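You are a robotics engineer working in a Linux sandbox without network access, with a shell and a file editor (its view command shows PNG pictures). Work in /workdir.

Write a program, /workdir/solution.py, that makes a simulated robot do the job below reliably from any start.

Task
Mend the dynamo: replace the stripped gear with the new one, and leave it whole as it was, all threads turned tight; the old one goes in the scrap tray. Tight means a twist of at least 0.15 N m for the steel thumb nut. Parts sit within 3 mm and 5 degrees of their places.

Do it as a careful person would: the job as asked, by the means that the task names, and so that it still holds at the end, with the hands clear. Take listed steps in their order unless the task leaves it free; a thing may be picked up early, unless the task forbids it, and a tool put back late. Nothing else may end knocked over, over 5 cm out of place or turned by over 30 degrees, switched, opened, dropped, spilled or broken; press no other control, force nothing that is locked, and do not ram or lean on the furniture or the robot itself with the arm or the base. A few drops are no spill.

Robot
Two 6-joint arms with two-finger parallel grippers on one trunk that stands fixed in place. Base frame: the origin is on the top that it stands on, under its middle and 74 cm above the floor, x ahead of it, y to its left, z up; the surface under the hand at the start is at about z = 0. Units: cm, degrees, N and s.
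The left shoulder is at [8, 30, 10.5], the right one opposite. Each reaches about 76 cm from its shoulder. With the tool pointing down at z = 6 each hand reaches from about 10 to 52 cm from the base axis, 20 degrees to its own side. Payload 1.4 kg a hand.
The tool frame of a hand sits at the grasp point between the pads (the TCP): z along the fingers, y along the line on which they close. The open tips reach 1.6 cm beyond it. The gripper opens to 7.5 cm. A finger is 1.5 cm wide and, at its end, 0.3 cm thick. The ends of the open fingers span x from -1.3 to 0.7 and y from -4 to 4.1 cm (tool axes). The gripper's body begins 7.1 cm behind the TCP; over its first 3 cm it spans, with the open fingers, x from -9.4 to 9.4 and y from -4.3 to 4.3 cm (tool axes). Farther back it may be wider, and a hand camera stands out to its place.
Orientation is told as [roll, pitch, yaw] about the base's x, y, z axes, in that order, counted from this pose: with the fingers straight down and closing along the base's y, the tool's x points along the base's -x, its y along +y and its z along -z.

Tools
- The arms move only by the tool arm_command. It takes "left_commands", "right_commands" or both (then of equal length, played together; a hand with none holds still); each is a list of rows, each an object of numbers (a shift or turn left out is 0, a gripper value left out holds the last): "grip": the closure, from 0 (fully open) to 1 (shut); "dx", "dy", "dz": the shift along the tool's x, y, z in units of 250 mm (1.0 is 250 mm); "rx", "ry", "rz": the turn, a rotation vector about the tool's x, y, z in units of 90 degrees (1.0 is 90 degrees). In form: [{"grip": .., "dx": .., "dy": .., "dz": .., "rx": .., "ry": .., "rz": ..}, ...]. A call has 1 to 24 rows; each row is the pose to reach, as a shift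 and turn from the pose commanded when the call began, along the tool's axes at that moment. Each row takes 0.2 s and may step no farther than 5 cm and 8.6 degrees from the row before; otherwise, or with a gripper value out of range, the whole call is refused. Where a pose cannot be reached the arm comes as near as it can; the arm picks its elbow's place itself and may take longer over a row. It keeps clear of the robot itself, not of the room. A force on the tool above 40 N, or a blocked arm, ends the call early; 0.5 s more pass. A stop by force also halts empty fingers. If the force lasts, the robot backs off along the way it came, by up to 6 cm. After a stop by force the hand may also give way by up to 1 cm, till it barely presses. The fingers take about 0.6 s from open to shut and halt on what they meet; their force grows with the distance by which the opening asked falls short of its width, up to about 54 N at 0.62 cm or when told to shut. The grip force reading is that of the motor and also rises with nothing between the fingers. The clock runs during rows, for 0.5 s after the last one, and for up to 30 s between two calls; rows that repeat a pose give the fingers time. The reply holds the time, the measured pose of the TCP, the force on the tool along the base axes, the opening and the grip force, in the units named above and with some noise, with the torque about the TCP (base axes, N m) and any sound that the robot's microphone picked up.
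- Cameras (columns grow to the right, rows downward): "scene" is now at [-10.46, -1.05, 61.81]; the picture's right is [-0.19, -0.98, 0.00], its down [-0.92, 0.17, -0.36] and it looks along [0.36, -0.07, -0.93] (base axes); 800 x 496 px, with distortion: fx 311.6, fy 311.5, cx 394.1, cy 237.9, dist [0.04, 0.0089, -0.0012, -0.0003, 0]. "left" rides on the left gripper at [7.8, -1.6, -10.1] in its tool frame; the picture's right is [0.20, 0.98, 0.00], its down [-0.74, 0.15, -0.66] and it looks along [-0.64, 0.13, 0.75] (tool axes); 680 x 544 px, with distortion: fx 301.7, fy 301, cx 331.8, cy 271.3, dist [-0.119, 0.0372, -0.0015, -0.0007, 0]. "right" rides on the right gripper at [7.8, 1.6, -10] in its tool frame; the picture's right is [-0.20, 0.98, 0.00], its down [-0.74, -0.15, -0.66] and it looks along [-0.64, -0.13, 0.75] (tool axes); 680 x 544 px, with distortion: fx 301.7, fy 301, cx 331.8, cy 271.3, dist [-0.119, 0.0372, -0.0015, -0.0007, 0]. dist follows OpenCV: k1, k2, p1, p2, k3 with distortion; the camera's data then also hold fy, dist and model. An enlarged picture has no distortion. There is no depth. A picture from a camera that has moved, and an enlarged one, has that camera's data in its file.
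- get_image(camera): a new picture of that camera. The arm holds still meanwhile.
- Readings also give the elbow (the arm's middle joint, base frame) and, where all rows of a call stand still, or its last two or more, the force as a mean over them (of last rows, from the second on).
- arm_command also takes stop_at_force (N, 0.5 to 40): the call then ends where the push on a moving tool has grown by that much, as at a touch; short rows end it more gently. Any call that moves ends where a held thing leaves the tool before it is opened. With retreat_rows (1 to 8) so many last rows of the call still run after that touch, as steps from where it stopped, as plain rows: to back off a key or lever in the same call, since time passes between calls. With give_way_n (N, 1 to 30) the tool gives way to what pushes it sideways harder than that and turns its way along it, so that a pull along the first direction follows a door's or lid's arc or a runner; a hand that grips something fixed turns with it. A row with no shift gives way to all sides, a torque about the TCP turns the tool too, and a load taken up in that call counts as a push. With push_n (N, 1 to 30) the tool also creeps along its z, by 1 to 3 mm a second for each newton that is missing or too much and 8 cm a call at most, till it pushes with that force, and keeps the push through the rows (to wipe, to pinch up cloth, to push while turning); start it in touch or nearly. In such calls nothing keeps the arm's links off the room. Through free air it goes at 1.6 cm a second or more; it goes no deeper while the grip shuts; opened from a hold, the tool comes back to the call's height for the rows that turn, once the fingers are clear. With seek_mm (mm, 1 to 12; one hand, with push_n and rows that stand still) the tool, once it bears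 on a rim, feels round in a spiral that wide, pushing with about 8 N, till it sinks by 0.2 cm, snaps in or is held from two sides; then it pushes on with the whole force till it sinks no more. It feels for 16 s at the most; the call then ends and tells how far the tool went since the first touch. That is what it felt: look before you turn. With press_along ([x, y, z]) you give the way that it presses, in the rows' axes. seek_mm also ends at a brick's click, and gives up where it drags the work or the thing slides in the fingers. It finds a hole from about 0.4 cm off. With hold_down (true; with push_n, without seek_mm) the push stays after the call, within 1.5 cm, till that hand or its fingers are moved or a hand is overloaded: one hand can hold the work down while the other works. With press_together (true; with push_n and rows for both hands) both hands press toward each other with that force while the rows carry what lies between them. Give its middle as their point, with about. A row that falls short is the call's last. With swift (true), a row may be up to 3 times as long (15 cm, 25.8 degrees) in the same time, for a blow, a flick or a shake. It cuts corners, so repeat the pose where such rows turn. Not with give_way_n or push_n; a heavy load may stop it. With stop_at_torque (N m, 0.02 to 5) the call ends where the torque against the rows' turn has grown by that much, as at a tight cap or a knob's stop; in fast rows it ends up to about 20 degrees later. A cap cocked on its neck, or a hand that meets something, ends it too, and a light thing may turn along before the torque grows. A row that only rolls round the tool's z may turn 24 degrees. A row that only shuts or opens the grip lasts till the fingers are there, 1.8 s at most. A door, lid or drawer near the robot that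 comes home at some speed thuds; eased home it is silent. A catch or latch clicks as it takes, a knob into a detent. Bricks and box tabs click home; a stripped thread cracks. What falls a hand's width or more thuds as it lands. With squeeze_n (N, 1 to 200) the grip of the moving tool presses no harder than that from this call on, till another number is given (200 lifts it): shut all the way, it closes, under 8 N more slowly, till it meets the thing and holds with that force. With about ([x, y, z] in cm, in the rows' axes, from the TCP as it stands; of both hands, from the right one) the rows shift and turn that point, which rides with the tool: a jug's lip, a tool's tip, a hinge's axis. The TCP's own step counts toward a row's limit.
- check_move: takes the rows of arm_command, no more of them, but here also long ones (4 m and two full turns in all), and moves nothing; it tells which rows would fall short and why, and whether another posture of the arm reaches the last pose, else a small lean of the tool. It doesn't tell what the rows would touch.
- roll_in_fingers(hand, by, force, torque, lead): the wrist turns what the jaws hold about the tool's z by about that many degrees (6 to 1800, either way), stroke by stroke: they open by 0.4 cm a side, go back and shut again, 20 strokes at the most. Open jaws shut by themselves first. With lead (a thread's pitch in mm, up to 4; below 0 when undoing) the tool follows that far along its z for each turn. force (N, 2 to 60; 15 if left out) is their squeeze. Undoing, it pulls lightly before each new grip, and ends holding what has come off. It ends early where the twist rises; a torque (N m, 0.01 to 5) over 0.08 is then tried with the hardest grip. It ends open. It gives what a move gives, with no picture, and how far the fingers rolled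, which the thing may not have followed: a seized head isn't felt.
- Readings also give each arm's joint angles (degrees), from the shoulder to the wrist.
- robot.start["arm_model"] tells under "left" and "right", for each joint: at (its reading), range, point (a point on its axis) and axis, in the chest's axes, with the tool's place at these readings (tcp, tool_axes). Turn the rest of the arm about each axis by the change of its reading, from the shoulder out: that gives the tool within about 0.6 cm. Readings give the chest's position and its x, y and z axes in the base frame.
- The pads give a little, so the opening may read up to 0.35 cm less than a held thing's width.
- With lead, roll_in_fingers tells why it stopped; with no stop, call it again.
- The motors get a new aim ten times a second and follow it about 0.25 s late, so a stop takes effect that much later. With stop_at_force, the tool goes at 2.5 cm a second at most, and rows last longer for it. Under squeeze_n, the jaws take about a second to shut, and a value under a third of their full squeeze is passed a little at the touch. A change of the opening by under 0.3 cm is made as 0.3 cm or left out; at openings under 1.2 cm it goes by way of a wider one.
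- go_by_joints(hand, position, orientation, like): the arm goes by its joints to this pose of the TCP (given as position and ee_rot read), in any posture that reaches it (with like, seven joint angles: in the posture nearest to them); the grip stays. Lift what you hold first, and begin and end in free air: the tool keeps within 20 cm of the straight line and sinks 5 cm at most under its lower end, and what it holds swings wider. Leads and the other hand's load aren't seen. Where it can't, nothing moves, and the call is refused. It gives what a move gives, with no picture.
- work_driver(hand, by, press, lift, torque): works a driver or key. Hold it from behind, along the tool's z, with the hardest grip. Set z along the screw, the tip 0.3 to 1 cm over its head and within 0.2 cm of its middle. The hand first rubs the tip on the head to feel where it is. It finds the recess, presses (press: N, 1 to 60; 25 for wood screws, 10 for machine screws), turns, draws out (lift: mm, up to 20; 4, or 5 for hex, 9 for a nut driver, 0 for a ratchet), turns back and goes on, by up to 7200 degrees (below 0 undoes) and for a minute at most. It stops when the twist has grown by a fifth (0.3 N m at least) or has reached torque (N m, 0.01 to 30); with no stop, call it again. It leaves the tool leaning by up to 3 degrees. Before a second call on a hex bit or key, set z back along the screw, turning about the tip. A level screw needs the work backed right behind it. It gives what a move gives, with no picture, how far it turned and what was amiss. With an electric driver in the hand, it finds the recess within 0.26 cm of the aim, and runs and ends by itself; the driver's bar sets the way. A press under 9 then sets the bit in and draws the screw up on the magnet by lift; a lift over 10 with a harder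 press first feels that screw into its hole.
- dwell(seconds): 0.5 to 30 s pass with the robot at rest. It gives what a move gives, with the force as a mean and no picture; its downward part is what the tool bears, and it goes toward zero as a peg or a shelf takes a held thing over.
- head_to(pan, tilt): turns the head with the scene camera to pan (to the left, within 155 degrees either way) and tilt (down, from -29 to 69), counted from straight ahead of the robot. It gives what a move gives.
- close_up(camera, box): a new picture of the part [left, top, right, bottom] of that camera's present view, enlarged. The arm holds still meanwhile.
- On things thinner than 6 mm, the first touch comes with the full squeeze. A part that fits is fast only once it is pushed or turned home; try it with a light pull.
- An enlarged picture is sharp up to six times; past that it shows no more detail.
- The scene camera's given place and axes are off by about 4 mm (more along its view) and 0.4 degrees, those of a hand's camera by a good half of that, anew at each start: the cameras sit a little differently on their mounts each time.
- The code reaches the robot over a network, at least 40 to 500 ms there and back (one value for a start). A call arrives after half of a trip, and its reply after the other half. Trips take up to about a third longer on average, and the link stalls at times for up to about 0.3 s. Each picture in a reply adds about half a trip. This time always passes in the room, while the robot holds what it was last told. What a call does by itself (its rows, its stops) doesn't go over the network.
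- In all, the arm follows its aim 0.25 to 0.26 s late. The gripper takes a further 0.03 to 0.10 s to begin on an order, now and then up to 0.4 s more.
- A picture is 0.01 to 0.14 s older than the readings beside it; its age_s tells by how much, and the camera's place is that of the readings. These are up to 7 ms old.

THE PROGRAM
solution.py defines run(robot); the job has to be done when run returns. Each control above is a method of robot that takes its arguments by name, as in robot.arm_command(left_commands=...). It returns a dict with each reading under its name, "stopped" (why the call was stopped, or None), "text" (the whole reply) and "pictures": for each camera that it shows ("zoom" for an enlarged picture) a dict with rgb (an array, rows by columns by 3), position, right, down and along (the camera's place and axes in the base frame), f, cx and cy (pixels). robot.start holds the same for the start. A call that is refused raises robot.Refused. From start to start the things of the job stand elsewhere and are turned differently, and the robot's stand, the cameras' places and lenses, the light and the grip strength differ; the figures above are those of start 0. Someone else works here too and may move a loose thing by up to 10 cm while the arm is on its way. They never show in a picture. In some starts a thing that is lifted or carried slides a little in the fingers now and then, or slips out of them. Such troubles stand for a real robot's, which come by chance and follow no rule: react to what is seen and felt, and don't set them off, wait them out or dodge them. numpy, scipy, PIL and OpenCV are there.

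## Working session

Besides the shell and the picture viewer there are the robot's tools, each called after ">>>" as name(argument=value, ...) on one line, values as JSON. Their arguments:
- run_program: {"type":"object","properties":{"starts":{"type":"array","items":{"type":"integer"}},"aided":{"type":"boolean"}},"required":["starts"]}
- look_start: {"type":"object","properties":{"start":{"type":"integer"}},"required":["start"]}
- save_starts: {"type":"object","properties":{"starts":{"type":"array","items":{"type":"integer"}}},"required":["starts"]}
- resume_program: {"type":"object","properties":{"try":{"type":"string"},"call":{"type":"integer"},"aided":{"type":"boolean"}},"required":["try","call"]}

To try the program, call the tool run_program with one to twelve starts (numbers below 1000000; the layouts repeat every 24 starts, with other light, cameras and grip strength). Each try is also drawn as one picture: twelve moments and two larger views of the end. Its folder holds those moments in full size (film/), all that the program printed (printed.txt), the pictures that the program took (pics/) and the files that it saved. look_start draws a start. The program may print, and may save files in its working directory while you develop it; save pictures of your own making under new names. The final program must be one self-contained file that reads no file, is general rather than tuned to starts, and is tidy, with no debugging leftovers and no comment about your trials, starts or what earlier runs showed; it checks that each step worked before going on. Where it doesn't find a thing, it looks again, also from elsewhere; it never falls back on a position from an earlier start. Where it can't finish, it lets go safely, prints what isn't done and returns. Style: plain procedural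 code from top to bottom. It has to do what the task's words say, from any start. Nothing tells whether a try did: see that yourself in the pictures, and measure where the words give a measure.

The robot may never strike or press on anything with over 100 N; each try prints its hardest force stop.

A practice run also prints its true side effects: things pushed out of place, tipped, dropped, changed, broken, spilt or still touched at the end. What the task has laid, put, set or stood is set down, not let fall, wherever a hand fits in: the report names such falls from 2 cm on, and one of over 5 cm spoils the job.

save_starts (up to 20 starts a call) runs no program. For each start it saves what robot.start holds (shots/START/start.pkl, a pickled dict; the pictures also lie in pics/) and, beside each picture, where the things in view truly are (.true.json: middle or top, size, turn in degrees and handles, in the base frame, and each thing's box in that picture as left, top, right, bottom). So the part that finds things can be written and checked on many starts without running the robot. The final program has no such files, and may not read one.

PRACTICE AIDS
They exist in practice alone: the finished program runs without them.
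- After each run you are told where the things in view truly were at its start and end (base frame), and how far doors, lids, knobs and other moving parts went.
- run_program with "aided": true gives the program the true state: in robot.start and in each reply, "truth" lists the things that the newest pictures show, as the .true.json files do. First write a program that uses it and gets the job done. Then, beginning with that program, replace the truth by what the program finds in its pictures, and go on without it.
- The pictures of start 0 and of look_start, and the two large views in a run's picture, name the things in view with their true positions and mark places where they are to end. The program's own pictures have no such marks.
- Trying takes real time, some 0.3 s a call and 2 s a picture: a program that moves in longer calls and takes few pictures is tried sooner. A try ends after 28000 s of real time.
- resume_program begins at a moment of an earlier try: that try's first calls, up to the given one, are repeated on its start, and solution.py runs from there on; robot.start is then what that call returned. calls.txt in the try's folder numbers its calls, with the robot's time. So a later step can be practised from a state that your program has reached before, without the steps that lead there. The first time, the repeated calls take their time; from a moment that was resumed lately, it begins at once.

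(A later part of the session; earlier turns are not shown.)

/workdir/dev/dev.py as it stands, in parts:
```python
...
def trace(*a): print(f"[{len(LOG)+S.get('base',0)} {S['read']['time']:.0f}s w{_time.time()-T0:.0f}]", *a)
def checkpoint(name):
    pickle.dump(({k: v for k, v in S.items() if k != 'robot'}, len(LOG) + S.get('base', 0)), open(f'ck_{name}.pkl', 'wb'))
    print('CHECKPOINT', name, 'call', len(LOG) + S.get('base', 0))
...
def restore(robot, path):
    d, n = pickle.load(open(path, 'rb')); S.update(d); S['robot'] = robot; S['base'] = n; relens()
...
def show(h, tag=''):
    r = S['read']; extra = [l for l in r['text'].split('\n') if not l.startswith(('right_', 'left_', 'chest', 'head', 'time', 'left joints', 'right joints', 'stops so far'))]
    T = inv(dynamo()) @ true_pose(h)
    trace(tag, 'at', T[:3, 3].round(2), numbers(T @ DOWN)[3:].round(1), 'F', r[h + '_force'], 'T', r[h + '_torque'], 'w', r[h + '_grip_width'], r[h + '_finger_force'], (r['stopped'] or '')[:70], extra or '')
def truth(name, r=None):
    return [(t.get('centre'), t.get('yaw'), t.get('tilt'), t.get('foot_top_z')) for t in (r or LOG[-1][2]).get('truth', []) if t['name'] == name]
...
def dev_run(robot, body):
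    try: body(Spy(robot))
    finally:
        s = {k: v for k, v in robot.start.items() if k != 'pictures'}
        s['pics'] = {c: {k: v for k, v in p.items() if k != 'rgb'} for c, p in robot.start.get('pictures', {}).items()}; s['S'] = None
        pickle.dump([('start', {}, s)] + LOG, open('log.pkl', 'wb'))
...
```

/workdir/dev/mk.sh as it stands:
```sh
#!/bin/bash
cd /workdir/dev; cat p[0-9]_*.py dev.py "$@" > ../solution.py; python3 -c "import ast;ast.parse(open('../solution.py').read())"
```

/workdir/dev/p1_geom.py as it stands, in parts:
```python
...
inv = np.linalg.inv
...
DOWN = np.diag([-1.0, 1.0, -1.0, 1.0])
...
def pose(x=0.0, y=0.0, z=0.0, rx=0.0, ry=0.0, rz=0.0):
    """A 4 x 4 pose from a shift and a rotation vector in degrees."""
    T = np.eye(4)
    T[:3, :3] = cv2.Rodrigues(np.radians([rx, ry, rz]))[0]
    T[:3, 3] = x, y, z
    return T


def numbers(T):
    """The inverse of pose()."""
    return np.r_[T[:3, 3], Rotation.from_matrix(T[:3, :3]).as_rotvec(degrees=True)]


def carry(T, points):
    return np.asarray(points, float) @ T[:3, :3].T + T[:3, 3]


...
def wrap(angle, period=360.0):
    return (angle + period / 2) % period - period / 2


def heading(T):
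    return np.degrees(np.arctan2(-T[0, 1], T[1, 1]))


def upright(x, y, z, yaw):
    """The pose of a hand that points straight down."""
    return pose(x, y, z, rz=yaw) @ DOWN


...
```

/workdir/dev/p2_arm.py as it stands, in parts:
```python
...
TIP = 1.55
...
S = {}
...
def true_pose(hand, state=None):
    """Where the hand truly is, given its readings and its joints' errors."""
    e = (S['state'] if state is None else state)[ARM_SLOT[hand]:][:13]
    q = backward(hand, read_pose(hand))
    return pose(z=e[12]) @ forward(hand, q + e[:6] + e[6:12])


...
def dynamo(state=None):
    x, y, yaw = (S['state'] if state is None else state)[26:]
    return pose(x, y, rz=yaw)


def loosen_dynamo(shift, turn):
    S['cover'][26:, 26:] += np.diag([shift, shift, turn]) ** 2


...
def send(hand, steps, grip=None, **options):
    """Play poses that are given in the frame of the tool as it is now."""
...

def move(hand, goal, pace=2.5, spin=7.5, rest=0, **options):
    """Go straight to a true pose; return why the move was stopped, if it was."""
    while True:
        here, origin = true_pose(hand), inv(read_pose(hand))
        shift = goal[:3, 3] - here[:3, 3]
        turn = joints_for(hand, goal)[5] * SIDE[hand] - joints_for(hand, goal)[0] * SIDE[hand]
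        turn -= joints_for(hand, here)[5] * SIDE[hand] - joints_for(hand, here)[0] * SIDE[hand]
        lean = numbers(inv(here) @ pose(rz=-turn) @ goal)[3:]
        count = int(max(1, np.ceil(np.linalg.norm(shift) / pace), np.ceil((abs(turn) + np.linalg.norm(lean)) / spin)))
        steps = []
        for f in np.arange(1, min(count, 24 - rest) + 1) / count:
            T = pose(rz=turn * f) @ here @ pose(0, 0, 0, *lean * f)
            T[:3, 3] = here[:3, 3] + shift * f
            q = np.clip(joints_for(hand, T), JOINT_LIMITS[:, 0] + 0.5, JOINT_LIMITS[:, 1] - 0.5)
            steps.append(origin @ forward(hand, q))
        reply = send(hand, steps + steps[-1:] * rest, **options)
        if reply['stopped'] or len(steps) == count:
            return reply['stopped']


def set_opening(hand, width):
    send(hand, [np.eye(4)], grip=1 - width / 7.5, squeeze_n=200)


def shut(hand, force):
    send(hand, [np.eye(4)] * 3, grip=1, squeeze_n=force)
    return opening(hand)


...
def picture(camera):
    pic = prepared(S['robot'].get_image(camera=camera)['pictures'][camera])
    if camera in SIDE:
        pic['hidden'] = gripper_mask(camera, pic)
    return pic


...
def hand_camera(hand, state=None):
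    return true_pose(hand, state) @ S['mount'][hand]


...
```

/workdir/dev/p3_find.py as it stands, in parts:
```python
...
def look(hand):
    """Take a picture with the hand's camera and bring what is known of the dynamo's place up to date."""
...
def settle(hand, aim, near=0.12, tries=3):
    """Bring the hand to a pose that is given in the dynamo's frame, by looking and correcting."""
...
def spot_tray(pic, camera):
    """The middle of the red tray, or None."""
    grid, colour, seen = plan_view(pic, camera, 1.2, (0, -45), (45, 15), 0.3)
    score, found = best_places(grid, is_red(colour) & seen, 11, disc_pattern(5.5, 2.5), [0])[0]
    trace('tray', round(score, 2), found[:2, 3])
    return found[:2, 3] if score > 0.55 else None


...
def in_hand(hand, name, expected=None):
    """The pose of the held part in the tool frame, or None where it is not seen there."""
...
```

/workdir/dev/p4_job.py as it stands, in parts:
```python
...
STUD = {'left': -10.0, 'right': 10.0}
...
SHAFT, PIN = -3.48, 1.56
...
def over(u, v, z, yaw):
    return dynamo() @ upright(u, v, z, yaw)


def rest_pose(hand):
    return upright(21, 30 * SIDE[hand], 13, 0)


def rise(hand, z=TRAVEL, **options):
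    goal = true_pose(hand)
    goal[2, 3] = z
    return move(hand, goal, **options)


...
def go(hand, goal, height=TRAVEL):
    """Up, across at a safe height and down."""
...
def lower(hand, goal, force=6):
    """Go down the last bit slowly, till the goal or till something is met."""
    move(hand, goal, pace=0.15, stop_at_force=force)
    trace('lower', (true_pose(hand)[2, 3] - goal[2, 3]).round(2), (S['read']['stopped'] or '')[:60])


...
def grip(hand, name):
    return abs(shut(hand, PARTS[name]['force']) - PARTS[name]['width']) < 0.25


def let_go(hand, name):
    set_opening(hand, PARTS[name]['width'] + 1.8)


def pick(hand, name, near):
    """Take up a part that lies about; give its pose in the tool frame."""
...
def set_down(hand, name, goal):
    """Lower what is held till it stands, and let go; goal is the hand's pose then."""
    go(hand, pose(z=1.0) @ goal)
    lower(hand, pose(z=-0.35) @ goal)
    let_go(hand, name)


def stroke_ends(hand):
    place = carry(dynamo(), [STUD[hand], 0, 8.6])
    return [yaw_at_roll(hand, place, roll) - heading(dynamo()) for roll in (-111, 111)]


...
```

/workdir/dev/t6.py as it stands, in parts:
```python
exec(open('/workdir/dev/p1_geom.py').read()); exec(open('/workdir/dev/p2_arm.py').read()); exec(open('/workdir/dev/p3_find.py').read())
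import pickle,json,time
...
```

```bash
cd /workdir; cat runs/019_start0/printed.txt | cut -c1-420 | sed -n 7,100p
```

```text
[317 611s w23] lower 0.41 stopped in row 9 (right hand): the force on the tool changed
[323 619s w29] case left 0 surprise 0.0 [0. 0. 0. 0. 0. 0.]
[323 619s w29] spot new gear 0.97 0.78 [20.27 30.71  0.3   0.    0.    0.  ] [20.45 30.9   0.3   0.06 -0.03 -0.52]
[325 622s w31] closely new gear 0.81 [20.4  30.85  0.5   0.99 -0.46 -0.69]
[327 626s w33] lower 0.01 
[328 628s w34] gripped at [-25.56   7.45   2.87] [  0.   -0.2 126.2] F [-0.8, 0.3, 0.0] T [0.0, 0.02, 0.01] w 1.7 26.4  
[330 630s w37] in hand new gear 1 0.63 [ -0.08   0.06   0.02   0.81  -0.62 -49.11]
[335 639s w46] in hand new gear 1 0.64 [ -0.09   0.07  -0.09   0.73  -0.81 -53.36]
CHECKPOINT gear_held call 335
TRY 0 0 0
[337 641s w48]   settle [ 0.06  0.    0.07  0.05 -0.03 -0.4 ]
[338 646s w52] lower 0.16 
[338 646s w52] lowered at [ 1.7  -0.04  6.56] [-0.3  0.9  8.3] F [1.1, -3.5, 4.8] T [-0.02, -0.11, -0.01] w 1.7 25.6  
    lowered [  1.54  -0.     4.1    0.09  -0.   -45.05] [([19.6, 2.8, 4.9], -32.0, 1, [4.0, 5.9])] [-77.0, -77.0] ([19.3, 4.3, 3.6], -77.0)
[341 648s w58] in hand new gear 1 0.62 [ -0.09   0.07  -0.08   0.7   -0.87 -53.37]
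TRY 0.15 0 0
[343 650s w60]   settle [-0.01 -0.04  0.08  0.04  0.12  0.06]
[344 655s w64] lower 0.2 
[344 655s w64] lowered at [ 1.68 -0.03  6.59] [-0.6  1.3  8.5] F [-1.2, 3.7, 2.4] T [-0.09, -0.07, 0.02] w 1.7 25.7  
    lowered [  1.54   0.01   4.12  -0.37   0.17 -44.88] [([19.6, 2.8, 4.9], -32.0, 1, [3.9, 5.9])] [-77.0, -77.0] ([19.3, 4.3, 3.6], -77.0)
[347 657s w69] in hand new gear 1 0.62 [ -0.09   0.07  -0.09   0.68  -0.87 -53.4 ]
TRY 0 0.2 0
[349 659s w71]   settle [ 0.22  0.12  0.02 -0.12  0.27  0.14]
[351 661s w76]   settle [-0.02  0.02  0.01 -0.11  0.28  0.15]
[352 664s w78] lower 1.89 stopped in row 5 (left hand): the force on the tool changed 
[352 664s w78] lowered at [1.7  0.14 8.27] [-0.3  0.5  8.5] F [-1.5, 1.9, 0.4] T [-0.02, -0.01, -0.01] w 1.7 26.1 stopped in row 5 (left hand): the force on the tool changed by as much ["stopped in row 5 (left hand): the force on the tool changed by as much as was asked; the commanded pose now lies on the row's line, as far along as the tool got"]
    lowered [  1.62   0.2    5.81   0.24  -0.46 -44.83] [([19.8, 2.8, 6.6], -32.0, 1, [5.7, 7.5])] [-77.0, -77.0] ([19.3, 4.3, 3.6], -77.0)
[354 682s w102] sought at [1.77 0.13 8.21] [-0.1  1.9  8.1] F [-0.4, 1.8, 6.6] T [-0.02, 0.03, -0.04] w 1.7 26.0  ['the left tool went since the first touch: [-0.02, -0.04, 0.0]']
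    sought [  1.58   0.19   5.79  -0.2    0.99 -45.47] [([19.8, 2.8, 6.6], -33.0, 2, [5.6, 7.6])] [-77.0, -77.0] ([19.3, 4.3, 3.6], -77.0)
[356 684s w106] turned at [1.81 0.03 8.27] [-0.6  1.8  2.9] F [0.9, -0.8, 9.0] T [0.01, 0.07, 0.04] w 1.7 26.0  
    turned [  1.63   0.2    5.78  -0.66   0.57 -50.18] [([19.8, 2.8, 6.6], -38.0, 2, [5.6, 7.6])] [-77.0, -77.0] ([19.3, 4.3, 3.6], -77.0)
[358 686s w110] turned at [1.77 0.16 8.24] [-0.   2.1 13.8] F [1.8, -3.6, 9.8] T [0.04, 0.11, -0.11] w 1.7 26.0  
    turned [  1.59   0.16   5.78  -0.25   1.11 -39.61] [([19.8, 2.8, 6.6], -27.0, 2, [5.6, 7.6])] [-77.0, -77.0] ([19.3, 4.3, 3.6], -77.0)
[360 689s w114] turned at [1.87 0.02 8.25] [-0.8  1.7 -3. ] F [-2.4, 3.3, 3.9] T [-0.03, -0.01, 0.02] w 1.7 26.5  
    turned [  1.72   0.15   5.77  -0.81   0.39 -56.31] [([19.8, 2.7, 6.6], -44.0, 2, [5.6, 7.6])] [-77.0, -77.0] ([19.3, 4.3, 3.6], -77.0)
[363 691s w119] in hand new gear 1 0.63 [ -0.09   0.07  -0.08   0.67  -0.88 -53.44]
TRY -0.3 0 0
[365 693s w123]   settle [ 0.36 -0.06 -0.2   0.15  1.06 -0.23]
[367 695s w126]   settle [ 0.04  0.02 -0.01  0.15  0.26  0.39]
[368 697s w128] lower 1.94 stopped in row 5 (left hand): the force on the tool changed 
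[368 697s w128] lowered at [ 1.44 -0.08  8.33] [-0.1  0.7  8.8] F [-1.3, 2.3, -1.0] T [0.05, -0.02, 0.0] w 1.7 25.8 stopped in row 5 (left hand): the force on the tool changed by as much ["stopped in row 5 (left hand): the force on the tool changed by as much as was asked; the commanded pose now lies on the row's line, as far along as the tool got"]
    lowered [  1.34  -0.     5.83   0.32  -0.2  -44.57] [([19.5, 3.0, 6.6], -32.0, 1, [5.7, 7.6])] [-77.0, -77.0] ([19.3, 4.3, 3.6], -77.0)
[370 716s w155] sought at [ 1.46 -0.02  8.19] [-0.2  2.3  8.3] F [0.5, -1.5, 10.2] T [0.0, -0.03, -0.02] w 1.7 25.4  ['the left tool went since the first touch: [-0.02, -0.02, -0.01]']
    sought [  1.28  -0.02   5.79  -0.52   1.26 -45.35] [([19.5, 3.0, 6.6], -33.0, 2, [5.6, 7.6])] [-77.0, -77.0] ([19.3, 4.3, 3.6], -77.0)
[372 718s w159] turned at [ 1.48 -0.14  8.29] [-0.2  2.2  2.9] F [1.7, -4.1, 9.9] T [0.07, 0.06, 0.04] w 1.7 25.9  
    turned [  1.31   0.02   5.79  -0.5    1.05 -50.25] [([19.6, 3.0, 6.6], -38.0, 1, [5.6, 7.6])] [-77.0, -77.0] ([19.3, 4.3, 3.6], -77.0)
[374 720s w163] turned at [ 1.53 -0.05  8.24] [-0.1  2.2 14.3] F [-1.7, 2.9, 6.2] T [0.01, 0.02, -0.06] w 1.7 25.9  
    turned [  1.36  -0.08   5.79  -0.36   1.23 -39.44] [([19.5, 2.9, 6.6], -27.0, 1, [5.6, 7.6])] [-77.0, -77.0] ([19.3, 4.3, 3.6], -77.0)
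[376 723s w167] turned at [ 1.54 -0.1   8.29] [-0.4  2.1 -3. ] F [1.8, -3.4, 7.3] T [0.07, 0.08, 0.07] w 1.7 25.6  
    turned [  1.38   0.06   5.79  -0.67   0.9  -56.11] [([19.6, 3.0, 6.6], -44.0, 1, [5.6, 7.6])] [-77.0, -77.0] ([19.3, 4.3, 3.6], -77.0)
[379 725s w172] in hand new gear 1 0.64 [ -0.11   0.07  -0.08   0.97  -1.66 -53.56]
TRY 0.15 -0.2 0
[381 727s w175]   settle [ 0.19 -0.11 -0.08 -0.15  0.53  0.07]
[383 729s w178]   settle [ 0.16 -0.05 -0.08 -0.05  0.49 -0.03]
[385 731s w182]   settle [ 0.09  0.12  0.04  0.08  0.21 -0.15]
[387 735s w184] lower 1.91 stopped in row 5 (left hand): the force on the tool changed 
[387 735s w184] lowered at [ 1.84 -0.22  8.28] [-0.5  1.8  8.8] F [-1.2, 2.0, -0.2] T [0.0, -0.04, -0.01] w 1.7 26.4 stopped in row 5 (left hand): the force on the tool changed by as much ["stopped in row 5 (left hand): the force on the tool changed by as much as was asked; the commanded pose now lies on the row's line, as far along as the tool got"]
    lowered [  1.76  -0.31   5.82  -0.21  -0.22 -44.95] [([19.3, 2.5, 6.6], -32.0, 1, [5.7, 7.6])] [-73.0, -77.0] ([19.3, 4.3, 3.6], -77.0)
[389 753s w212] sought at [ 1.91 -0.38  8.17] [-0.1  3.1  7.8] F [1.0, -1.6, 10.5] T [0.04, -0.09, 0.02] w 1.7 25.9  ['the left tool went since the first touch: [-0.02, -0.02, -0.02]']
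    sought [  1.7   -0.32   5.77  -0.41   1.24 -45.78] [([19.3, 2.6, 6.6], -33.0, 2, [5.6, 7.6])] [-73.0, -77.0] ([19.3, 4.3, 3.6], -77.0)
[391 755s w215] turned at [ 1.89 -0.47  8.29] [-0.4  3.1  3.1] F [-0.7, 1.1, 4.1] T [0.04, 0.05, 0.02] w 1.7 25.5  
    turned [  1.7   -0.32   5.78  -0.83   1.11 -50.27] [([19.3, 2.6, 6.6], -38.0, 2, [5.6, 7.6])] [-73.0, -77.0] ([19.3, 4.3, 3.6], -77.0)
[393 758s w219] turned at [ 1.97 -0.31  8.23] [ 0.3  3.  13.9] F [-0.7, -1.2, 8.0] T [0.09, -0.01, -0.06] w 1.7 26.1  
    turned [  1.78  -0.34   5.78  -0.04   1.43 -39.82] [([19.3, 2.5, 6.6], -27.0, 2, [5.6, 7.6])] [-73.0, -77.0] ([19.3, 4.3, 3.6], -77.0)
[395 760s w223] turned at [ 1.91 -0.45  8.27] [-0.8  3.  -2.8] F [0.1, 2.5, 4.3] T [0.06, 0.0, 0.06] w 1.7 25.9  
    turned [  1.72  -0.31   5.78  -1.13   0.79 -56.3 ] [([19.3, 2.6, 6.6], -44.0, 2, [5.6, 7.6])] [-73.0, -77.0] ([19.3, 4.3, 3.6], -77.0)
[398 762s w228] in hand new gear 1 0.65 [ -0.1    0.07  -0.07   1.22  -1.57 -53.7 ]
TRY 0 0 9
[400 764s w232]   settle [ 0.25 -0.06 -0.17 -0.12  0.51  0.56]
[402 766s w235]   settle [ 0.23 -0.01 -0.03  0.11  0.61 -0.01]
[404 768s w237]   settle [ 0.09  0.   -0.02  0.1   0.22  0.  ]
[406 774s w242] lower 0.57 stopped in row 15 (left hand): the force on the tool changed
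[406 774s w242] lowered at [ 1.68 -0.    6.94] [-0.3  1.6 -0.3] F [-0.9, 0.8, 1.0] T [0.01, 0.02, -0.05] w 1.7 25.8 stopped in row 15 (left hand): the force on the tool changed by as muc ["stopped in row 15 (left hand): the force on the tool changed by as much as was asked; the commanded pose now lies on the row's line, as far along as the tool got"]
    lowered [  1.6    0.01   4.49   0.22  -0.27 -54.15] [([19.6, 2.8, 5.3], -41.0, 4, [4.2, 6.4])] [-92.0, -77.0] ([19.3, 4.3, 3.6], -77.0)
[408 776s w247] turned at [ 1.64 -0.11  6.84] [-0.6  1.7 -6. ] F [-1.9, 3.7, 1.4] T [-0.04, -0.04, 0.02] w 1.7 26.2  
    turned [  1.61   0.     4.39  -0.14  -0.46 -59.54] [([19.6, 2.8, 5.2], -47.0, 4, [4.1, 6.3])] [-91.0, -79.0] ([19.3, 4.3, 3.6], -77.0)
[410 779s w251] turned at [1.69 0.02 6.69] [-0.   1.8  5.3] F [-0.9, 1.1, 4.4] T [-0.05, -0.01, -0.01] w 1.7 26.0  
    turned [  1.58   0.03   4.22   0.44   0.18 -48.71] [([19.6, 2.8, 5.0], -36.0, 4, [3.9, 6.2])] [-98.0, -84.0] ([19.3, 4.3, 3.6], -77.0)
[413 781s w257] in hand new gear 1 0.6 [ -0.05   0.06  -0.07   0.34   0.75 -53.79]
TRY 0 0 -7
[415 784s w260]   settle [-0.08  0.04  0.09 -0.17 -0.5  -0.71]
[417 789s w264] lower 0.19 
[417 789s w264] lowered at [1.62 0.01 6.56] [-0.9 -0.6  2. ] F [-0.8, -1.2, 3.4] T [-0.03, -0.04, -0.01] w 1.7 26.0  
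    lowered [  1.55   0.04   4.1   -0.23  -0.23 -51.79] [([19.6, 2.8, 4.9], -39.0, 2, [3.9, 5.9])] [-98.0, -84.0] ([19.3, 4.3, 3.6], -77.0)
[420 792s w269] in hand new gear 1 0.6 [ -0.05   0.07  -0.06  -0.22   0.99 -53.93]
```

```bash
cd /workdir/dev; cat >> p4_job.py <<'E'


SWERVE = [pose(z=-0.4), pose(0.45, 0, -0.7, 1, 0, 2), pose(0, 0.45, -0.7, 0, 1, 2), pose(z=-0.6), pose(z=-0.3), np.eye(4)]


def part_pose(hand, held):
    return inv(dynamo()) @ true_pose(hand) @ held


def hover(hand, name, held, target):
    """Hold a part at a pose in the dynamo's frame. As the joints stick, each correction ends on the same path."""
    holes = [[u, 0, 0] for u in (STUD.values() if name == 'bar' else [0])]
    for attempt in range(6):
        look(hand)
        miss = carry(part_pose(hand, held), holes) - carry(target, holes)
        trace('  hover', miss.round(2).tolist(), numbers(inv(target) @ part_pose(hand, held))[3:].round(1))
        if attempt > 0 and np.linalg.norm(miss[:, :2], axis=1).max() < 0.04 + 0.01 * attempt:
            return
        step = inv(true_pose(hand)) @ dynamo() @ target @ inv(held)
        send(hand, [step @ swerve for swerve in SWERVE])
E
cat > e16.py <<'E'
def tr(name): return truth(name)
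def body(robot):
    restore(robot,'/workdir/runs/015_start0/ck_bar_off.pkl')
    h='right'
    let_go(h,'old gear'); pic=picture(h); tray=spot_tray(pic,hand_camera(h))
    go(h,over(PIN,0,10.5,200)); look(h)
    aim=upright(PIN,0,4.85+TIP,200); move(h,dynamo()@aim,pace=1.2); settle(h,aim); print(grip(h,'old gear')); show(h)
    rise(h,8.6,pace=0.3); show(h); rise(h,10.5)
    go(h,upright(*tray,10.5,20),10.5); pic=picture(h); tray=spot_tray(pic,hand_camera(h))
    set_down(h,'old gear',upright(*tray,0.4+0.85+TIP,20)); rise(h)
    go(h,rest_pose(h))
    h='left'
    held=pick(h,'new gear',pose(21,31,0.4))
    def report(tag,name):
        show(h,tag); look(h); T=part_pose(h,held)
        print('   ',tag,numbers(T).round(2),tr(name),[t[0][1] for t in (tr('small gear'),tr('large gear')) if t],tr('dynamo case')[0][:2]); return T
    for yaw in (0,30,-30,0):
        go(h,over(PIN+2,0,10.5,yaw),10.5)
        go(h,over(PIN,0,8.7,yaw),9); held=in_hand(h,'new gear',held)
        base=heading(DOWN@held)+yaw
        target=pose(PIN-0.01,0,6.0,rz=base+wrap(9-base,18))
        move(h,dynamo()@target@inv(held))
        hover(h,'new gear',held,target)
        lower(h,pose(z=-2.1)@true_pose(h),8); T=report('lowered','new gear')
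        if yaw!=0 or 'second' not in S: S['second']=1; move(h,pose(z=2.1)@true_pose(h),pace=0.5)
        if yaw==0 and S.get('n'): break
        S['n']=1
    let_go(h,'new gear'); rise(h,11); report('released','new gear')
    checkpoint('gear_in')
    held=pick(h,'bar',pose(26.6,42.3,0))
    go(h,over(0,0,10.5,0),11); held=in_hand(h,'bar',held)
    target=pose(0,0,7.8)
    move(h,dynamo()@target@inv(held)); held=in_hand(h,'bar',held)
    hover(h,'bar',held,target)
    lower(h,pose(z=-2.1)@true_pose(h),8); T=report('lowered','cover bar')
    if T[2,3]<6.2:
        let_go(h,'bar'); rise(h,11); report('released','cover bar')
    checkpoint('bar_on')
def run(robot): dev_run(robot,body)
E
./mk.sh e16.py
```

```text
(no output)
```

>>> resume_program(try="runs/015_start0", call=303, aided=true)

```text
start 0: the program ran to its end; ended at 762 s after 115 calls; force stops 0; side effects: none; picture: runs/020_start0/film.png
truly, at the start (base frame, cm): dynamo case middle [19.1, 4.2, 3.6], turned -77.0 degrees; large gear middle [18.4, 7.7, 5.7], turned -77.0 degrees; new gear middle [21.0, 31.0, 1.3], turned 90.0 degrees; cover bar middle [19.1, 4.2, 6.2], turned -77.0 degrees; steel thumb nut middle [16.9, 14.0, 7.2], turned -77.0 degrees; steel thumb nut middle [21.3, -5.5, 7.2], turned -77.0 degrees; hand knob middle [18.4, 7.7, 7.8], turned -77.0 degrees; stripped gear middle [19.6, 2.8, 4.9], turned -68.0 degrees; scrap tray inside top [21.4, -21.1, 0.4], turned -90.0 degrees; spares tray middle [21.0, 31.0, 0.6], turned -90.0 degrees; scrap tray middle [21.4, -21.1, 1.2], turned -90.0 degrees; dynamo leaflet middle [39.5, 0.1, 13.3], turned -91.0 degrees; tape measure middle [65.0, -43.0, 3.3], turned -70.0 degrees; offcut bin middle [62.0, -58.0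, 6.3], turned -90.0 degrees; orange t-shirt middle [28.9, 64.7, 3.1], its own corners (two of the hem, then the upper outer ends) [[32.1, 65.8, 0.9], [29.5, 66.5, 0.1], [23.1, 73.3, 0.1], [31.6, 54.7, 0.2]], the middle of its top edge [24.5, 63.0, 0.2], 21% lying open; magnifying glass middle [63.0, 66.0, 0.9], turned -65.0 degrees
truly, at the end (base frame, cm): dynamo case middle [19.3, 4.3, 3.6], turned -77.0 degrees; large gear middle [18.5, 7.7, 5.7], turned -77.0 degrees; new gear middle [19.6, 2.8, 4.9], turned -32.0 degrees; cover bar middle [19.3, 4.2, 6.2], turned -77.0 degrees; steel thumb nut middle [20.8, 15.0, 4.5], turned -76.0 degrees; steel thumb nut middle [25.0, -4.6, 4.5], turned -31.0 degrees; hand knob middle [15.3, 47.1, 1.1], turned 41.0 degrees; stripped gear middle [21.4, -21.4, 1.3], turned -170.0 degrees; scrap tray inside top [21.4, -21.1, 0.4], turned -90.0 degrees; scrap tray middle [21.4, -21.1, 1.2], turned -90.0 degrees; dynamo leaflet middle [39.5, 0.1, 13.3], turned -91.0 degrees; spares tray middle [21.0, 31.0, 0.6], turned -90.0 degrees
w120]   hover [[-0.02, -0.01, -0.01]] [-0.2 -0.   0.2]
[383 712s w124] lower 0.19 
[383 712s w124] lowered at [ 1.66 -0.04  6.42] [-0.3  1.4  4.7] F [0.6, -2.3, 5.4] T [-0.02, -0.02, -0.01] w 1.7 26.0  
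    lowered [  1.54  -0.01   4.1   -0.05   0.04 -44.73] [([19.6, 2.8, 4.9], -32.0, 1, [3.9, 5.9])] [-77.0, -77.0] ([19.3, 4.3, 3.6], -77.0)
[386 715s w128] released at [ 1.58 -0.18 10.65] [-0.4  1.6  4.6] F [-1.1, 2.3, -2.3] T [-0.09, -0.02, 0.01] w 3.58 0.0  
    released [  1.53  -0.04   8.32  -0.06   0.05 -44.68] [([19.6, 2.8, 4.9], -32.0, 0, [4.0, 5.8])] [-77.0, -77.0] ([19.3, 4.3, 3.6], -77.0)
CHECKPOINT gear_in call 387
[391 722s w134] case left 0 surprise 0.0 [0. 0. 0. 0. 0. 0.]
[391 722s w134] spot bar 0.83 1.0 [26.16 41.86  0.    0.    0.    0.  ] [26.08 41.95 -0.   -0.01 -0.12 -0.19]
[393 725s w136] closely bar 1.0 [26.06 42.01  0.03  0.05 -0.35 -0.02]
[395 730s w138] lower 0.19 stopped in row 6 (left hand): the force on the tool changed 
[396 732s w139] gripped at [-35.18  15.5    1.75] [ 0.4  0.  77.6] F [0.4, 0.6, 0.7] T [0.03, -0.06, 0.01] w 3.14 42.3  
[399 734s w143] in hand bar 0.96 0.89 [-0.03  0.07 -0.15 -0.   -0.15 -0.08]
[403 741s w149] in hand bar 0.89 0.88 [-0.04  0.07 -0.13 -0.16 -0.04 -0.1 ]
[406 743s w152] in hand bar 0.89 0.89 [-0.04  0.07 -0.13 -0.3  -0.07 -0.1 ]
[407 743s w154]   hover [[-0.16, -0.01, 0.08], [-0.16, -0.04, -0.03]] [-0.3  0.3 -0.1]
[409 747s w156]   hover [[0.05, 0.13, 0.02], [0.05, 0.02, 0.08]] [-0.3 -0.2 -0.3]
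[411 750s w159]   hover [[-0.1, 0.01, -0.1], [-0.1, -0.03, -0.11]] [ 0.1  0.  -0.1]
[413 753s w162]   hover [[0.01, -0.01, 0.05], [0.01, 0.05, -0.03]] [-0.1  0.2  0.2]
[414 757s w166] lower 0.28 stopped in row 14 (left hand): the force on the tool changed
[414 757s w166] lowered at [ 0.1  -0.06  7.62] [0.3 0.4 0.3] F [0.2, 1.4, 0.5] T [-0.05, -0.02, -0.03] w 3.14 42.6 stopped in row 14 (left hand): the force on the tool changed by as muc ["stopped in row 14 (left hand): the force on the tool changed by as much as was asked; the commanded pose now lies on the row's line, as far along as the tool got"]
    lowered [ 0.08  0.03  6.   -0.06  0.24  0.21] [([19.3, 4.2, 6.2], -77.0, 0, [6.0, 6.5])] [-77.0, -77.0] ([19.3, 4.3, 3.6], -77.0)
[417 761s w170] released at [ 0.04 -0.09 10.83] [0.1 0.3 0.3] F [0.2, 0.5, -2.2] T [0.0, -0.03, -0.03] w 4.93 0.0  
    released [ 0.01  0.01  9.19 -0.13  0.29  0.26] [([19.3, 4.2, 6.2], -77.0, 0, [6.0, 6.5])] [-77.0, -77.0] ([19.3, 4.3, 3.6], -77.0)
CHECKPOINT bar_on call 418
```

```bash
cd /workdir; cat runs/020_start0/printed.txt | cut -c1-220 | sed -n 7,100p | head -32
```

```text
[318 612s w23] lower 0.38 stopped in row 10 (right hand): the force on the tool change
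[324 621s w29] case left 0 surprise 0.0 [0. 0. 0. 0. 0. 0.]
[324 621s w29] spot new gear 0.97 0.78 [20.42 30.71  0.3   0.    0.    0.  ] [20.48 30.91  0.3   0.07 -0.04 -0.39]
[326 623s w32] closely new gear 0.82 [20.46 30.87  0.51  1.06 -0.49 -0.54]
[328 628s w34] lower 0.01 
[329 630s w35] gripped at [-25.59   7.42   2.87] [ -0.1   0.4 126.2] F [-0.1, 0.4, -0.6] T [-0.02, 0.02, 0.03] w 1.7 25.9  
[331 631s w38] in hand new gear 1 0.63 [ -0.07   0.07   0.05   0.76  -1.12 -49.09]
[335 640s w46] in hand new gear 1 0.64 [ -0.08   0.07   0.06   0.77  -1.25 -49.15]
[337 642s w48]   hover [[-0.04, -0.05, 0.0]] [ 0.1 -0.4 -0.2]
[339 644s w51]   hover [[-0.1, 0.05, -0.02]] [-0.3  0.2  0.4]
[341 647s w55]   hover [[-0.08, -0.04, -0.01]] [ 0.2  0.  -0. ]
[343 650s w58]   hover [[0.03, 0.01, 0.06]] [-0.  -0.1 -0.2]
[344 654s w62] lower 0.12 stopped in row 14 (left hand): the force on the tool changed
[344 654s w62] lowered at [ 1.63 -0.04  6.43] [-0.4  1.2  4. ] F [-0.4, 1.0, 0.0] T [0.0, -0.03, -0.02] w 1.7 26.1 stopped in row 14 (left hand): the force on the tool changed by as muc ["stopped in row 14 (left hand): t
    lowered [  1.55   0.     4.1   -0.06  -0.26 -45.2 ] [([19.6, 2.8, 4.9], -32.0, 1, [4.0, 5.9])] [-77.0, -77.0] ([19.3, 4.3, 3.6], -77.0)
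[350 661s w71] in hand new gear 1 0.65 [ -0.08   0.06   0.06   0.85  -1.08 -49.21]
[352 663s w73]   hover [[-0.12, 0.24, -0.03]] [0.4 0.5 0.2]
[354 666s w76]   hover [[-0.07, -0.07, 0.12]] [-0.4  0.1 -0.3]
[356 669s w79]   hover [[-0.01, 0.0, -0.02]] [ 0.1 -0.3  0. ]
[357 673s w83] lower 0.25 stopped in row 14 (left hand): the force on the tool changed
[357 673s w83] lowered at [ 1.64 -0.02  6.47] [-0.6  0.7 22.3] F [-1.6, 2.6, -0.3] T [-0.02, 0.03, -0.01] w 1.7 26.4 stopped in row 14 (left hand): the force on the tool changed by as muc ["stopped in row 14 (left hand):
    lowered [  1.57   0.     4.14   0.15  -0.51 -26.94] [([19.6, 2.8, 5.0], -14.0, 1, [4.0, 5.9])] [-77.0, -77.0] ([19.3, 4.3, 3.6], -77.0)
[363 681s w91] in hand new gear 1 0.66 [ -0.08   0.07   0.06   0.78  -1.18 -49.27]
[365 683s w93]   hover [[-0.06, 0.03, 0.01]] [ 0.3 -0.2  0.2]
[367 686s w96]   hover [[0.01, 0.11, 0.16]] [-0.3  0.3 -0.5]
[369 688s w99]   hover [[0.05, -0.01, -0.08]] [0.1 0.  0. ]
[370 693s w104] lower 0.33 stopped in row 14 (left hand): the force on the tool changed
[370 693s w104] lowered at [ 1.57 -0.11  6.49] [  0.3   1.4 -31.7] F [-1.3, 3.4, -0.2] T [0.04, -0.02, 0.01] w 1.7 26.0 stopped in row 14 (left hand): the force on the tool changed by as muc ["stopped in row 14 (left han
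    lowered [  1.56  -0.01   4.14   0.19   0.04 -81.02] [([19.6, 2.8, 5.0], -68.0, 1, [4.0, 5.9])] [-77.0, -77.0] ([19.3, 4.3, 3.6], -77.0)
[376 700s w112] in hand new gear 1 0.64 [ -0.09   0.07   0.06   0.84  -1.25 -49.33]
[378 702s w114]   hover [[0.04, -0.06, -0.05]] [-0.2  0.  -0.6]
[380 704s w117]   hover [[-0.1, 0.13, 0.06]] [-0.2  0.2  0.4]
```

```bash
cd /workdir/dev; python3 - <<'E'
s=open('p2_arm.py').read()
s=s.replace('''def move(hand, goal, pace=2.5, spin=7.5, rest=0, **options):
    """Go straight to a true pose; return why the move was stopped, if it was."""''','''def move(hand, goal, pace=2.5, spin=7.5, rest=0, pivot=(0, 0, 0), **options):
    """Go to a true pose, a pivot in the tool frame on a straight line; return why the move was stopped, if it was."""''')
s=s.replace("shift = goal[:3, 3] - here[:3, 3]","shift = carry(goal, pivot) - carry(here, pivot)")
s=s.replace("T[:3, 3] = here[:3, 3] + shift * f","T[:3, 3] = carry(here, pivot) + shift * f - T[:3, :3] @ pivot")
open('p2_arm.py','w').write(s)
s=open('p4_job.py').read()
a=s.index('def hover')
s=s[:a]+'''def hover(hand, name, held, target):
    """Hold a part at a pose in the dynamo's frame. As the joints stick, each correction ends on the same path."""
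    holes = [[u, 0, 0] for u in (STUD.values() if name == 'bar' else [0])]
    move(hand, dynamo() @ target @ inv(held))
    for attempt in range(6):
        step = inv(true_pose(hand)) @ dynamo() @ target @ inv(held)
        send(hand, [step @ swerve for swerve in SWERVE])
        look(hand)
        miss = carry(part_pose(hand, held), holes) - carry(target, holes)
        trace('  hover', miss.round(2).tolist(), numbers(inv(target) @ part_pose(hand, held))[3:].round(1))
        if np.linalg.norm(miss[:, :2], axis=1).max() < 0.05 + 0.01 * attempt:
            return
'''
open('p4_job.py','w').write(s)
E
cat > e17.py <<'E'
def body(robot):
    restore(robot,'/workdir/runs/020_start0/ck_bar_on.pkl')
    def nut_truth(h):
        t=[x for x in truth('steel thumb nut') if np.linalg.norm(np.array(x[0][:2])-carry(dynamo(),[STUD[h],0,0])[:2])<3]
        return t
    for h in ('left','right'):
        u=STUD[h]
        if h=='right': go(h,over(u,0,12.5,180)); look(h)
        held=pick(h,'nut',dynamo()@pose(u,3.7,3.8))
        first,last=stroke_ends(h)
        go(h,over(u,0,10.5,last),10.5); held=in_hand(h,'nut',held); look(h)
        base=heading(DOWN@held)
        hover(h,'nut',held,pose(u,0,7.4,rz=last+base))
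        lower(h,pose(z=-0.6)@true_pose(h),5); show(h,'lowered'); look(h); print(numbers(part_pose(h,held)).round(2),nut_truth(h))
        for yaw in np.linspace(last,first,5)[1:]:
            z=part_pose(h,held)[2,3]
            move(h,dynamo()@pose(u,0,z,rz=yaw+base)@inv(held),pivot=held[:3,3],push_n=4); show(h,'turn'); look(h); print(numbers(part_pose(h,held)).round(2),nut_truth(h))
        checkpoint('started_'+h)
        sunk=0.067
        for k in range(13):
            set_opening(h,4.2)
            aim=upright(u,0,7.46+TIP-sunk,last)
            move(h,dynamo()@aim,pace=1.5,spin=18,swift=True,rest=1); settle(h,aim); print('nut',nut_truth(h),truth('dynamo case'))
            w=shut(h,25)
            sunk=min(sunk+0.1*(last-first)/360,0.61)
            stop=move(h,over(u,0,7.46+TIP-sunk,first),stop_at_torque=0.3,**(dict(spin=10.5,swift=True) if k<7 else {})); show(h,f'stroke {k} w {w}')
            loosen_dynamo(0.05,0.25)
            if stop: break
        r=robot.dwell(seconds=0.5); print(r[h+'_torque'])
        set_opening(h,4.2); show(h,'open'); look(h); print('nut',nut_truth(h),truth('dynamo case'))
        rise(h); go(h,rest_pose(h))
        checkpoint('tight_'+h)
def run(robot): dev_run(robot,body)
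E
./mk.sh e17.py
```

```text
(no output)
```

>>> resume_program(try="runs/020_start0", call=418, aided=true)

```text
start 0: the program crashed; ended at 999 s after 119 calls; force stops 0; side effects: dynamo nut1 is still touched; picture: runs/021_start0/film.png
truly, at the start (base frame, cm): dynamo case middle [19.1, 4.2, 3.6], turned -77.0 degrees; large gear middle [18.4, 7.7, 5.7], turned -77.0 degrees; new gear middle [21.0, 31.0, 1.3], turned 90.0 degrees; cover bar middle [19.1, 4.2, 6.2], turned -77.0 degrees; steel thumb nut middle [16.9, 14.0, 7.2], turned -77.0 degrees; steel thumb nut middle [21.3, -5.5, 7.2], turned -77.0 degrees; hand knob middle [18.4, 7.7, 7.8], turned -77.0 degrees; stripped gear middle [19.6, 2.8, 4.9], turned -68.0 degrees; scrap tray inside top [21.4, -21.1, 0.4], turned -90.0 degrees; spares tray middle [21.0, 31.0, 0.6], turned -90.0 degrees; scrap tray middle [21.4, -21.1, 1.2], turned -90.0 degrees; dynamo leaflet middle [39.5, 0.1, 13.3], turned -91.0 degrees; tape measure middle [65.0, -43.0, 3.3], turned -70.0 degrees; offcut bin middle [62.0, -58.0, 6.3], turned -90.0 degrees; orange t-shirt middle [28.9, 64.7, 3.1], its own corners (two of the hem, then the upper outer ends) [[32.1, 65.8, 0.9], [29.5, 66.5, 0.1], [23.1, 73.3, 0.1], [31.6, 54.7, 0.2]], the middle of its top edge [24.5, 63.0, 0.2], 21% lying open; magnifying glass middle [63.0, 66.0, 0.9], turned -65.0 degrees
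truly, at the end (base frame, cm): dynamo case middle [19.0, 4.3, 3.6], turned -76.0 degrees; large gear middle [18.1, 7.7, 5.7], turned -76.0 degrees; small gear middle [20.0, -0.1, 4.9], turned -76.0 degrees; new gear middle [19.3, 2.8, 4.9], turned -31.0 degrees; cover bar middle [19.0, 4.2, 6.2], turned -76.0 degrees; steel thumb nut middle [16.6, 14.0, 7.2], turned -44.0 degrees; steel thumb nut middle [21.3, -5.4, 7.7], turned 17.0 degrees; hand knob middle [15.3, 47.1, 1.1], turned 41.0 degrees; stripped gear middle [21.4, -21.4, 1.3], turned -170.0 degrees; scrap tray inside top [21.4, -21.1, 0.4], turned -90.0 degrees; spares tray middle [21.0, 31.0, 0.6], turned -90.0 degrees; scrap tray middle [21.4, -21.1, 1.2], turned -90.0 degrees; dynamo leaflet middle [39.5, 0.1, 13.3], turned -91.0 degrees; orange t-shirt middle [28.9, 64.7, 3.1], its own corners (two of the hem, then the upper outer ends) [[32.1, 65.8, 0.9], [29.5, 66.5, 0.1], [23.1, 73.3, 0.1], [31.6, 54.7, 0.2]], the middle of its top edge [24.5, 63.0, 0.2], 21% lying open
 
[516 967s w365] in hand nut 1 0.86 [ -0.2   -0.03   0.01   0.3    0.67 -13.42]
[519 974s w372] in hand nut 1 0.89 [ -0.22  -0.02   0.04   0.29   0.98 -13.4 ]
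[523 979s w378]   hover [[-0.05, 0.05, 0.07]] [-0.3  0.2  0. ]
[525 982s w381]   hover [[-0.04, -0.05, -0.03]] [0.  0.1 0. ]
[527 984s w386]   hover [[0.13, 0.04, -0.04]] [0.2 0.1 0.2]
[529 987s w390]   hover [[-0.14, 0.01, 0.01]] [-0.4 -0.1 -0. ]
[531 990s w393]   hover [[0.02, 0.0, 0.02]] [ 0.  -0.   0.1]
[532 992s w396] lower 0.35 stopped in row 4 (right hand): the force on the tool changed
[532 992s w396] lowered at [10.11 -0.27  9.09] [  -1.1   -0.4 -102.6] F [-1.2, -0.6, 1.5] T [0.01, 0.01, -0.03] w 2.46 20.9 stopped in row 4 (right hand): the force on the tool changed by as muc ["stopped in row 4 (right hand): the force on the tool changed by as much as was asked; the commanded pose now lies on the row's line, as far along as the tool got"]
[  10.12   -0.      7.17    0.14   -0.04 -115.9 ] [([21.3, -5.4, 7.8], 136.0, 0, [7.0, 8.5])]
[534 995s w401] turn at [ 9.9  -0.14  8.98] [  -0.9    0.5 -161.5] F [-2.0, -3.1, 5.5] T [-0.07, 0.15, 0.02] w 2.46 21.0  
[  10.09    0.      7.05    0.73    0.36 -174.4 ] [([21.3, -5.4, 7.8], 78.0, 0, [7.0, 8.5])]
[536 999s w408] turn at [9.92 0.06 8.9 ] [  0.3  -0.7 137.6] F [-2.1, -2.9, 5.5] T [0.01, 0.04, 0.1] w 2.46 22.0  
[537 999s w409] case right 37 surprise 3.1 [-0.03 -0.07  0.06  0.13  0.04  0.59]
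[537 999s w409] case right 38 surprise 2.2 [ 0.02 -0.14  0.   -0.07 -0.13  0.58]
[537 999s w409] case right 38 surprise 2.2 [ 0.02 -0.15  0.01 -0.08 -0.12  0.59]
Traceback (most recent call last):
  File "solution.py", line 995, in run
    def run(robot): dev_run(robot,body)
                    ~~~~~~~^^^^^^^^^^^^
  File "solution.py", line 956, in dev_run
    try: body(Spy(robot))
         ~~~~^^^^^^^^^^^^
  File "solution.py", line 979, in body
    move(h,dynamo()@pose(u,0,z,rz=yaw+base)@inv(held),pivot=held[:3,3],push_n=4); show(h,'turn'); look(h); print(numbers(part_pose(h,held)).round(2),nut_truth(h))
                                                                                                  ~~~~^^^
  File "solution.py", line 552, in look
    raise Trouble('the dynamo is not to be seen')
<run_path>.Trouble: the dynamo is not to be seen
```

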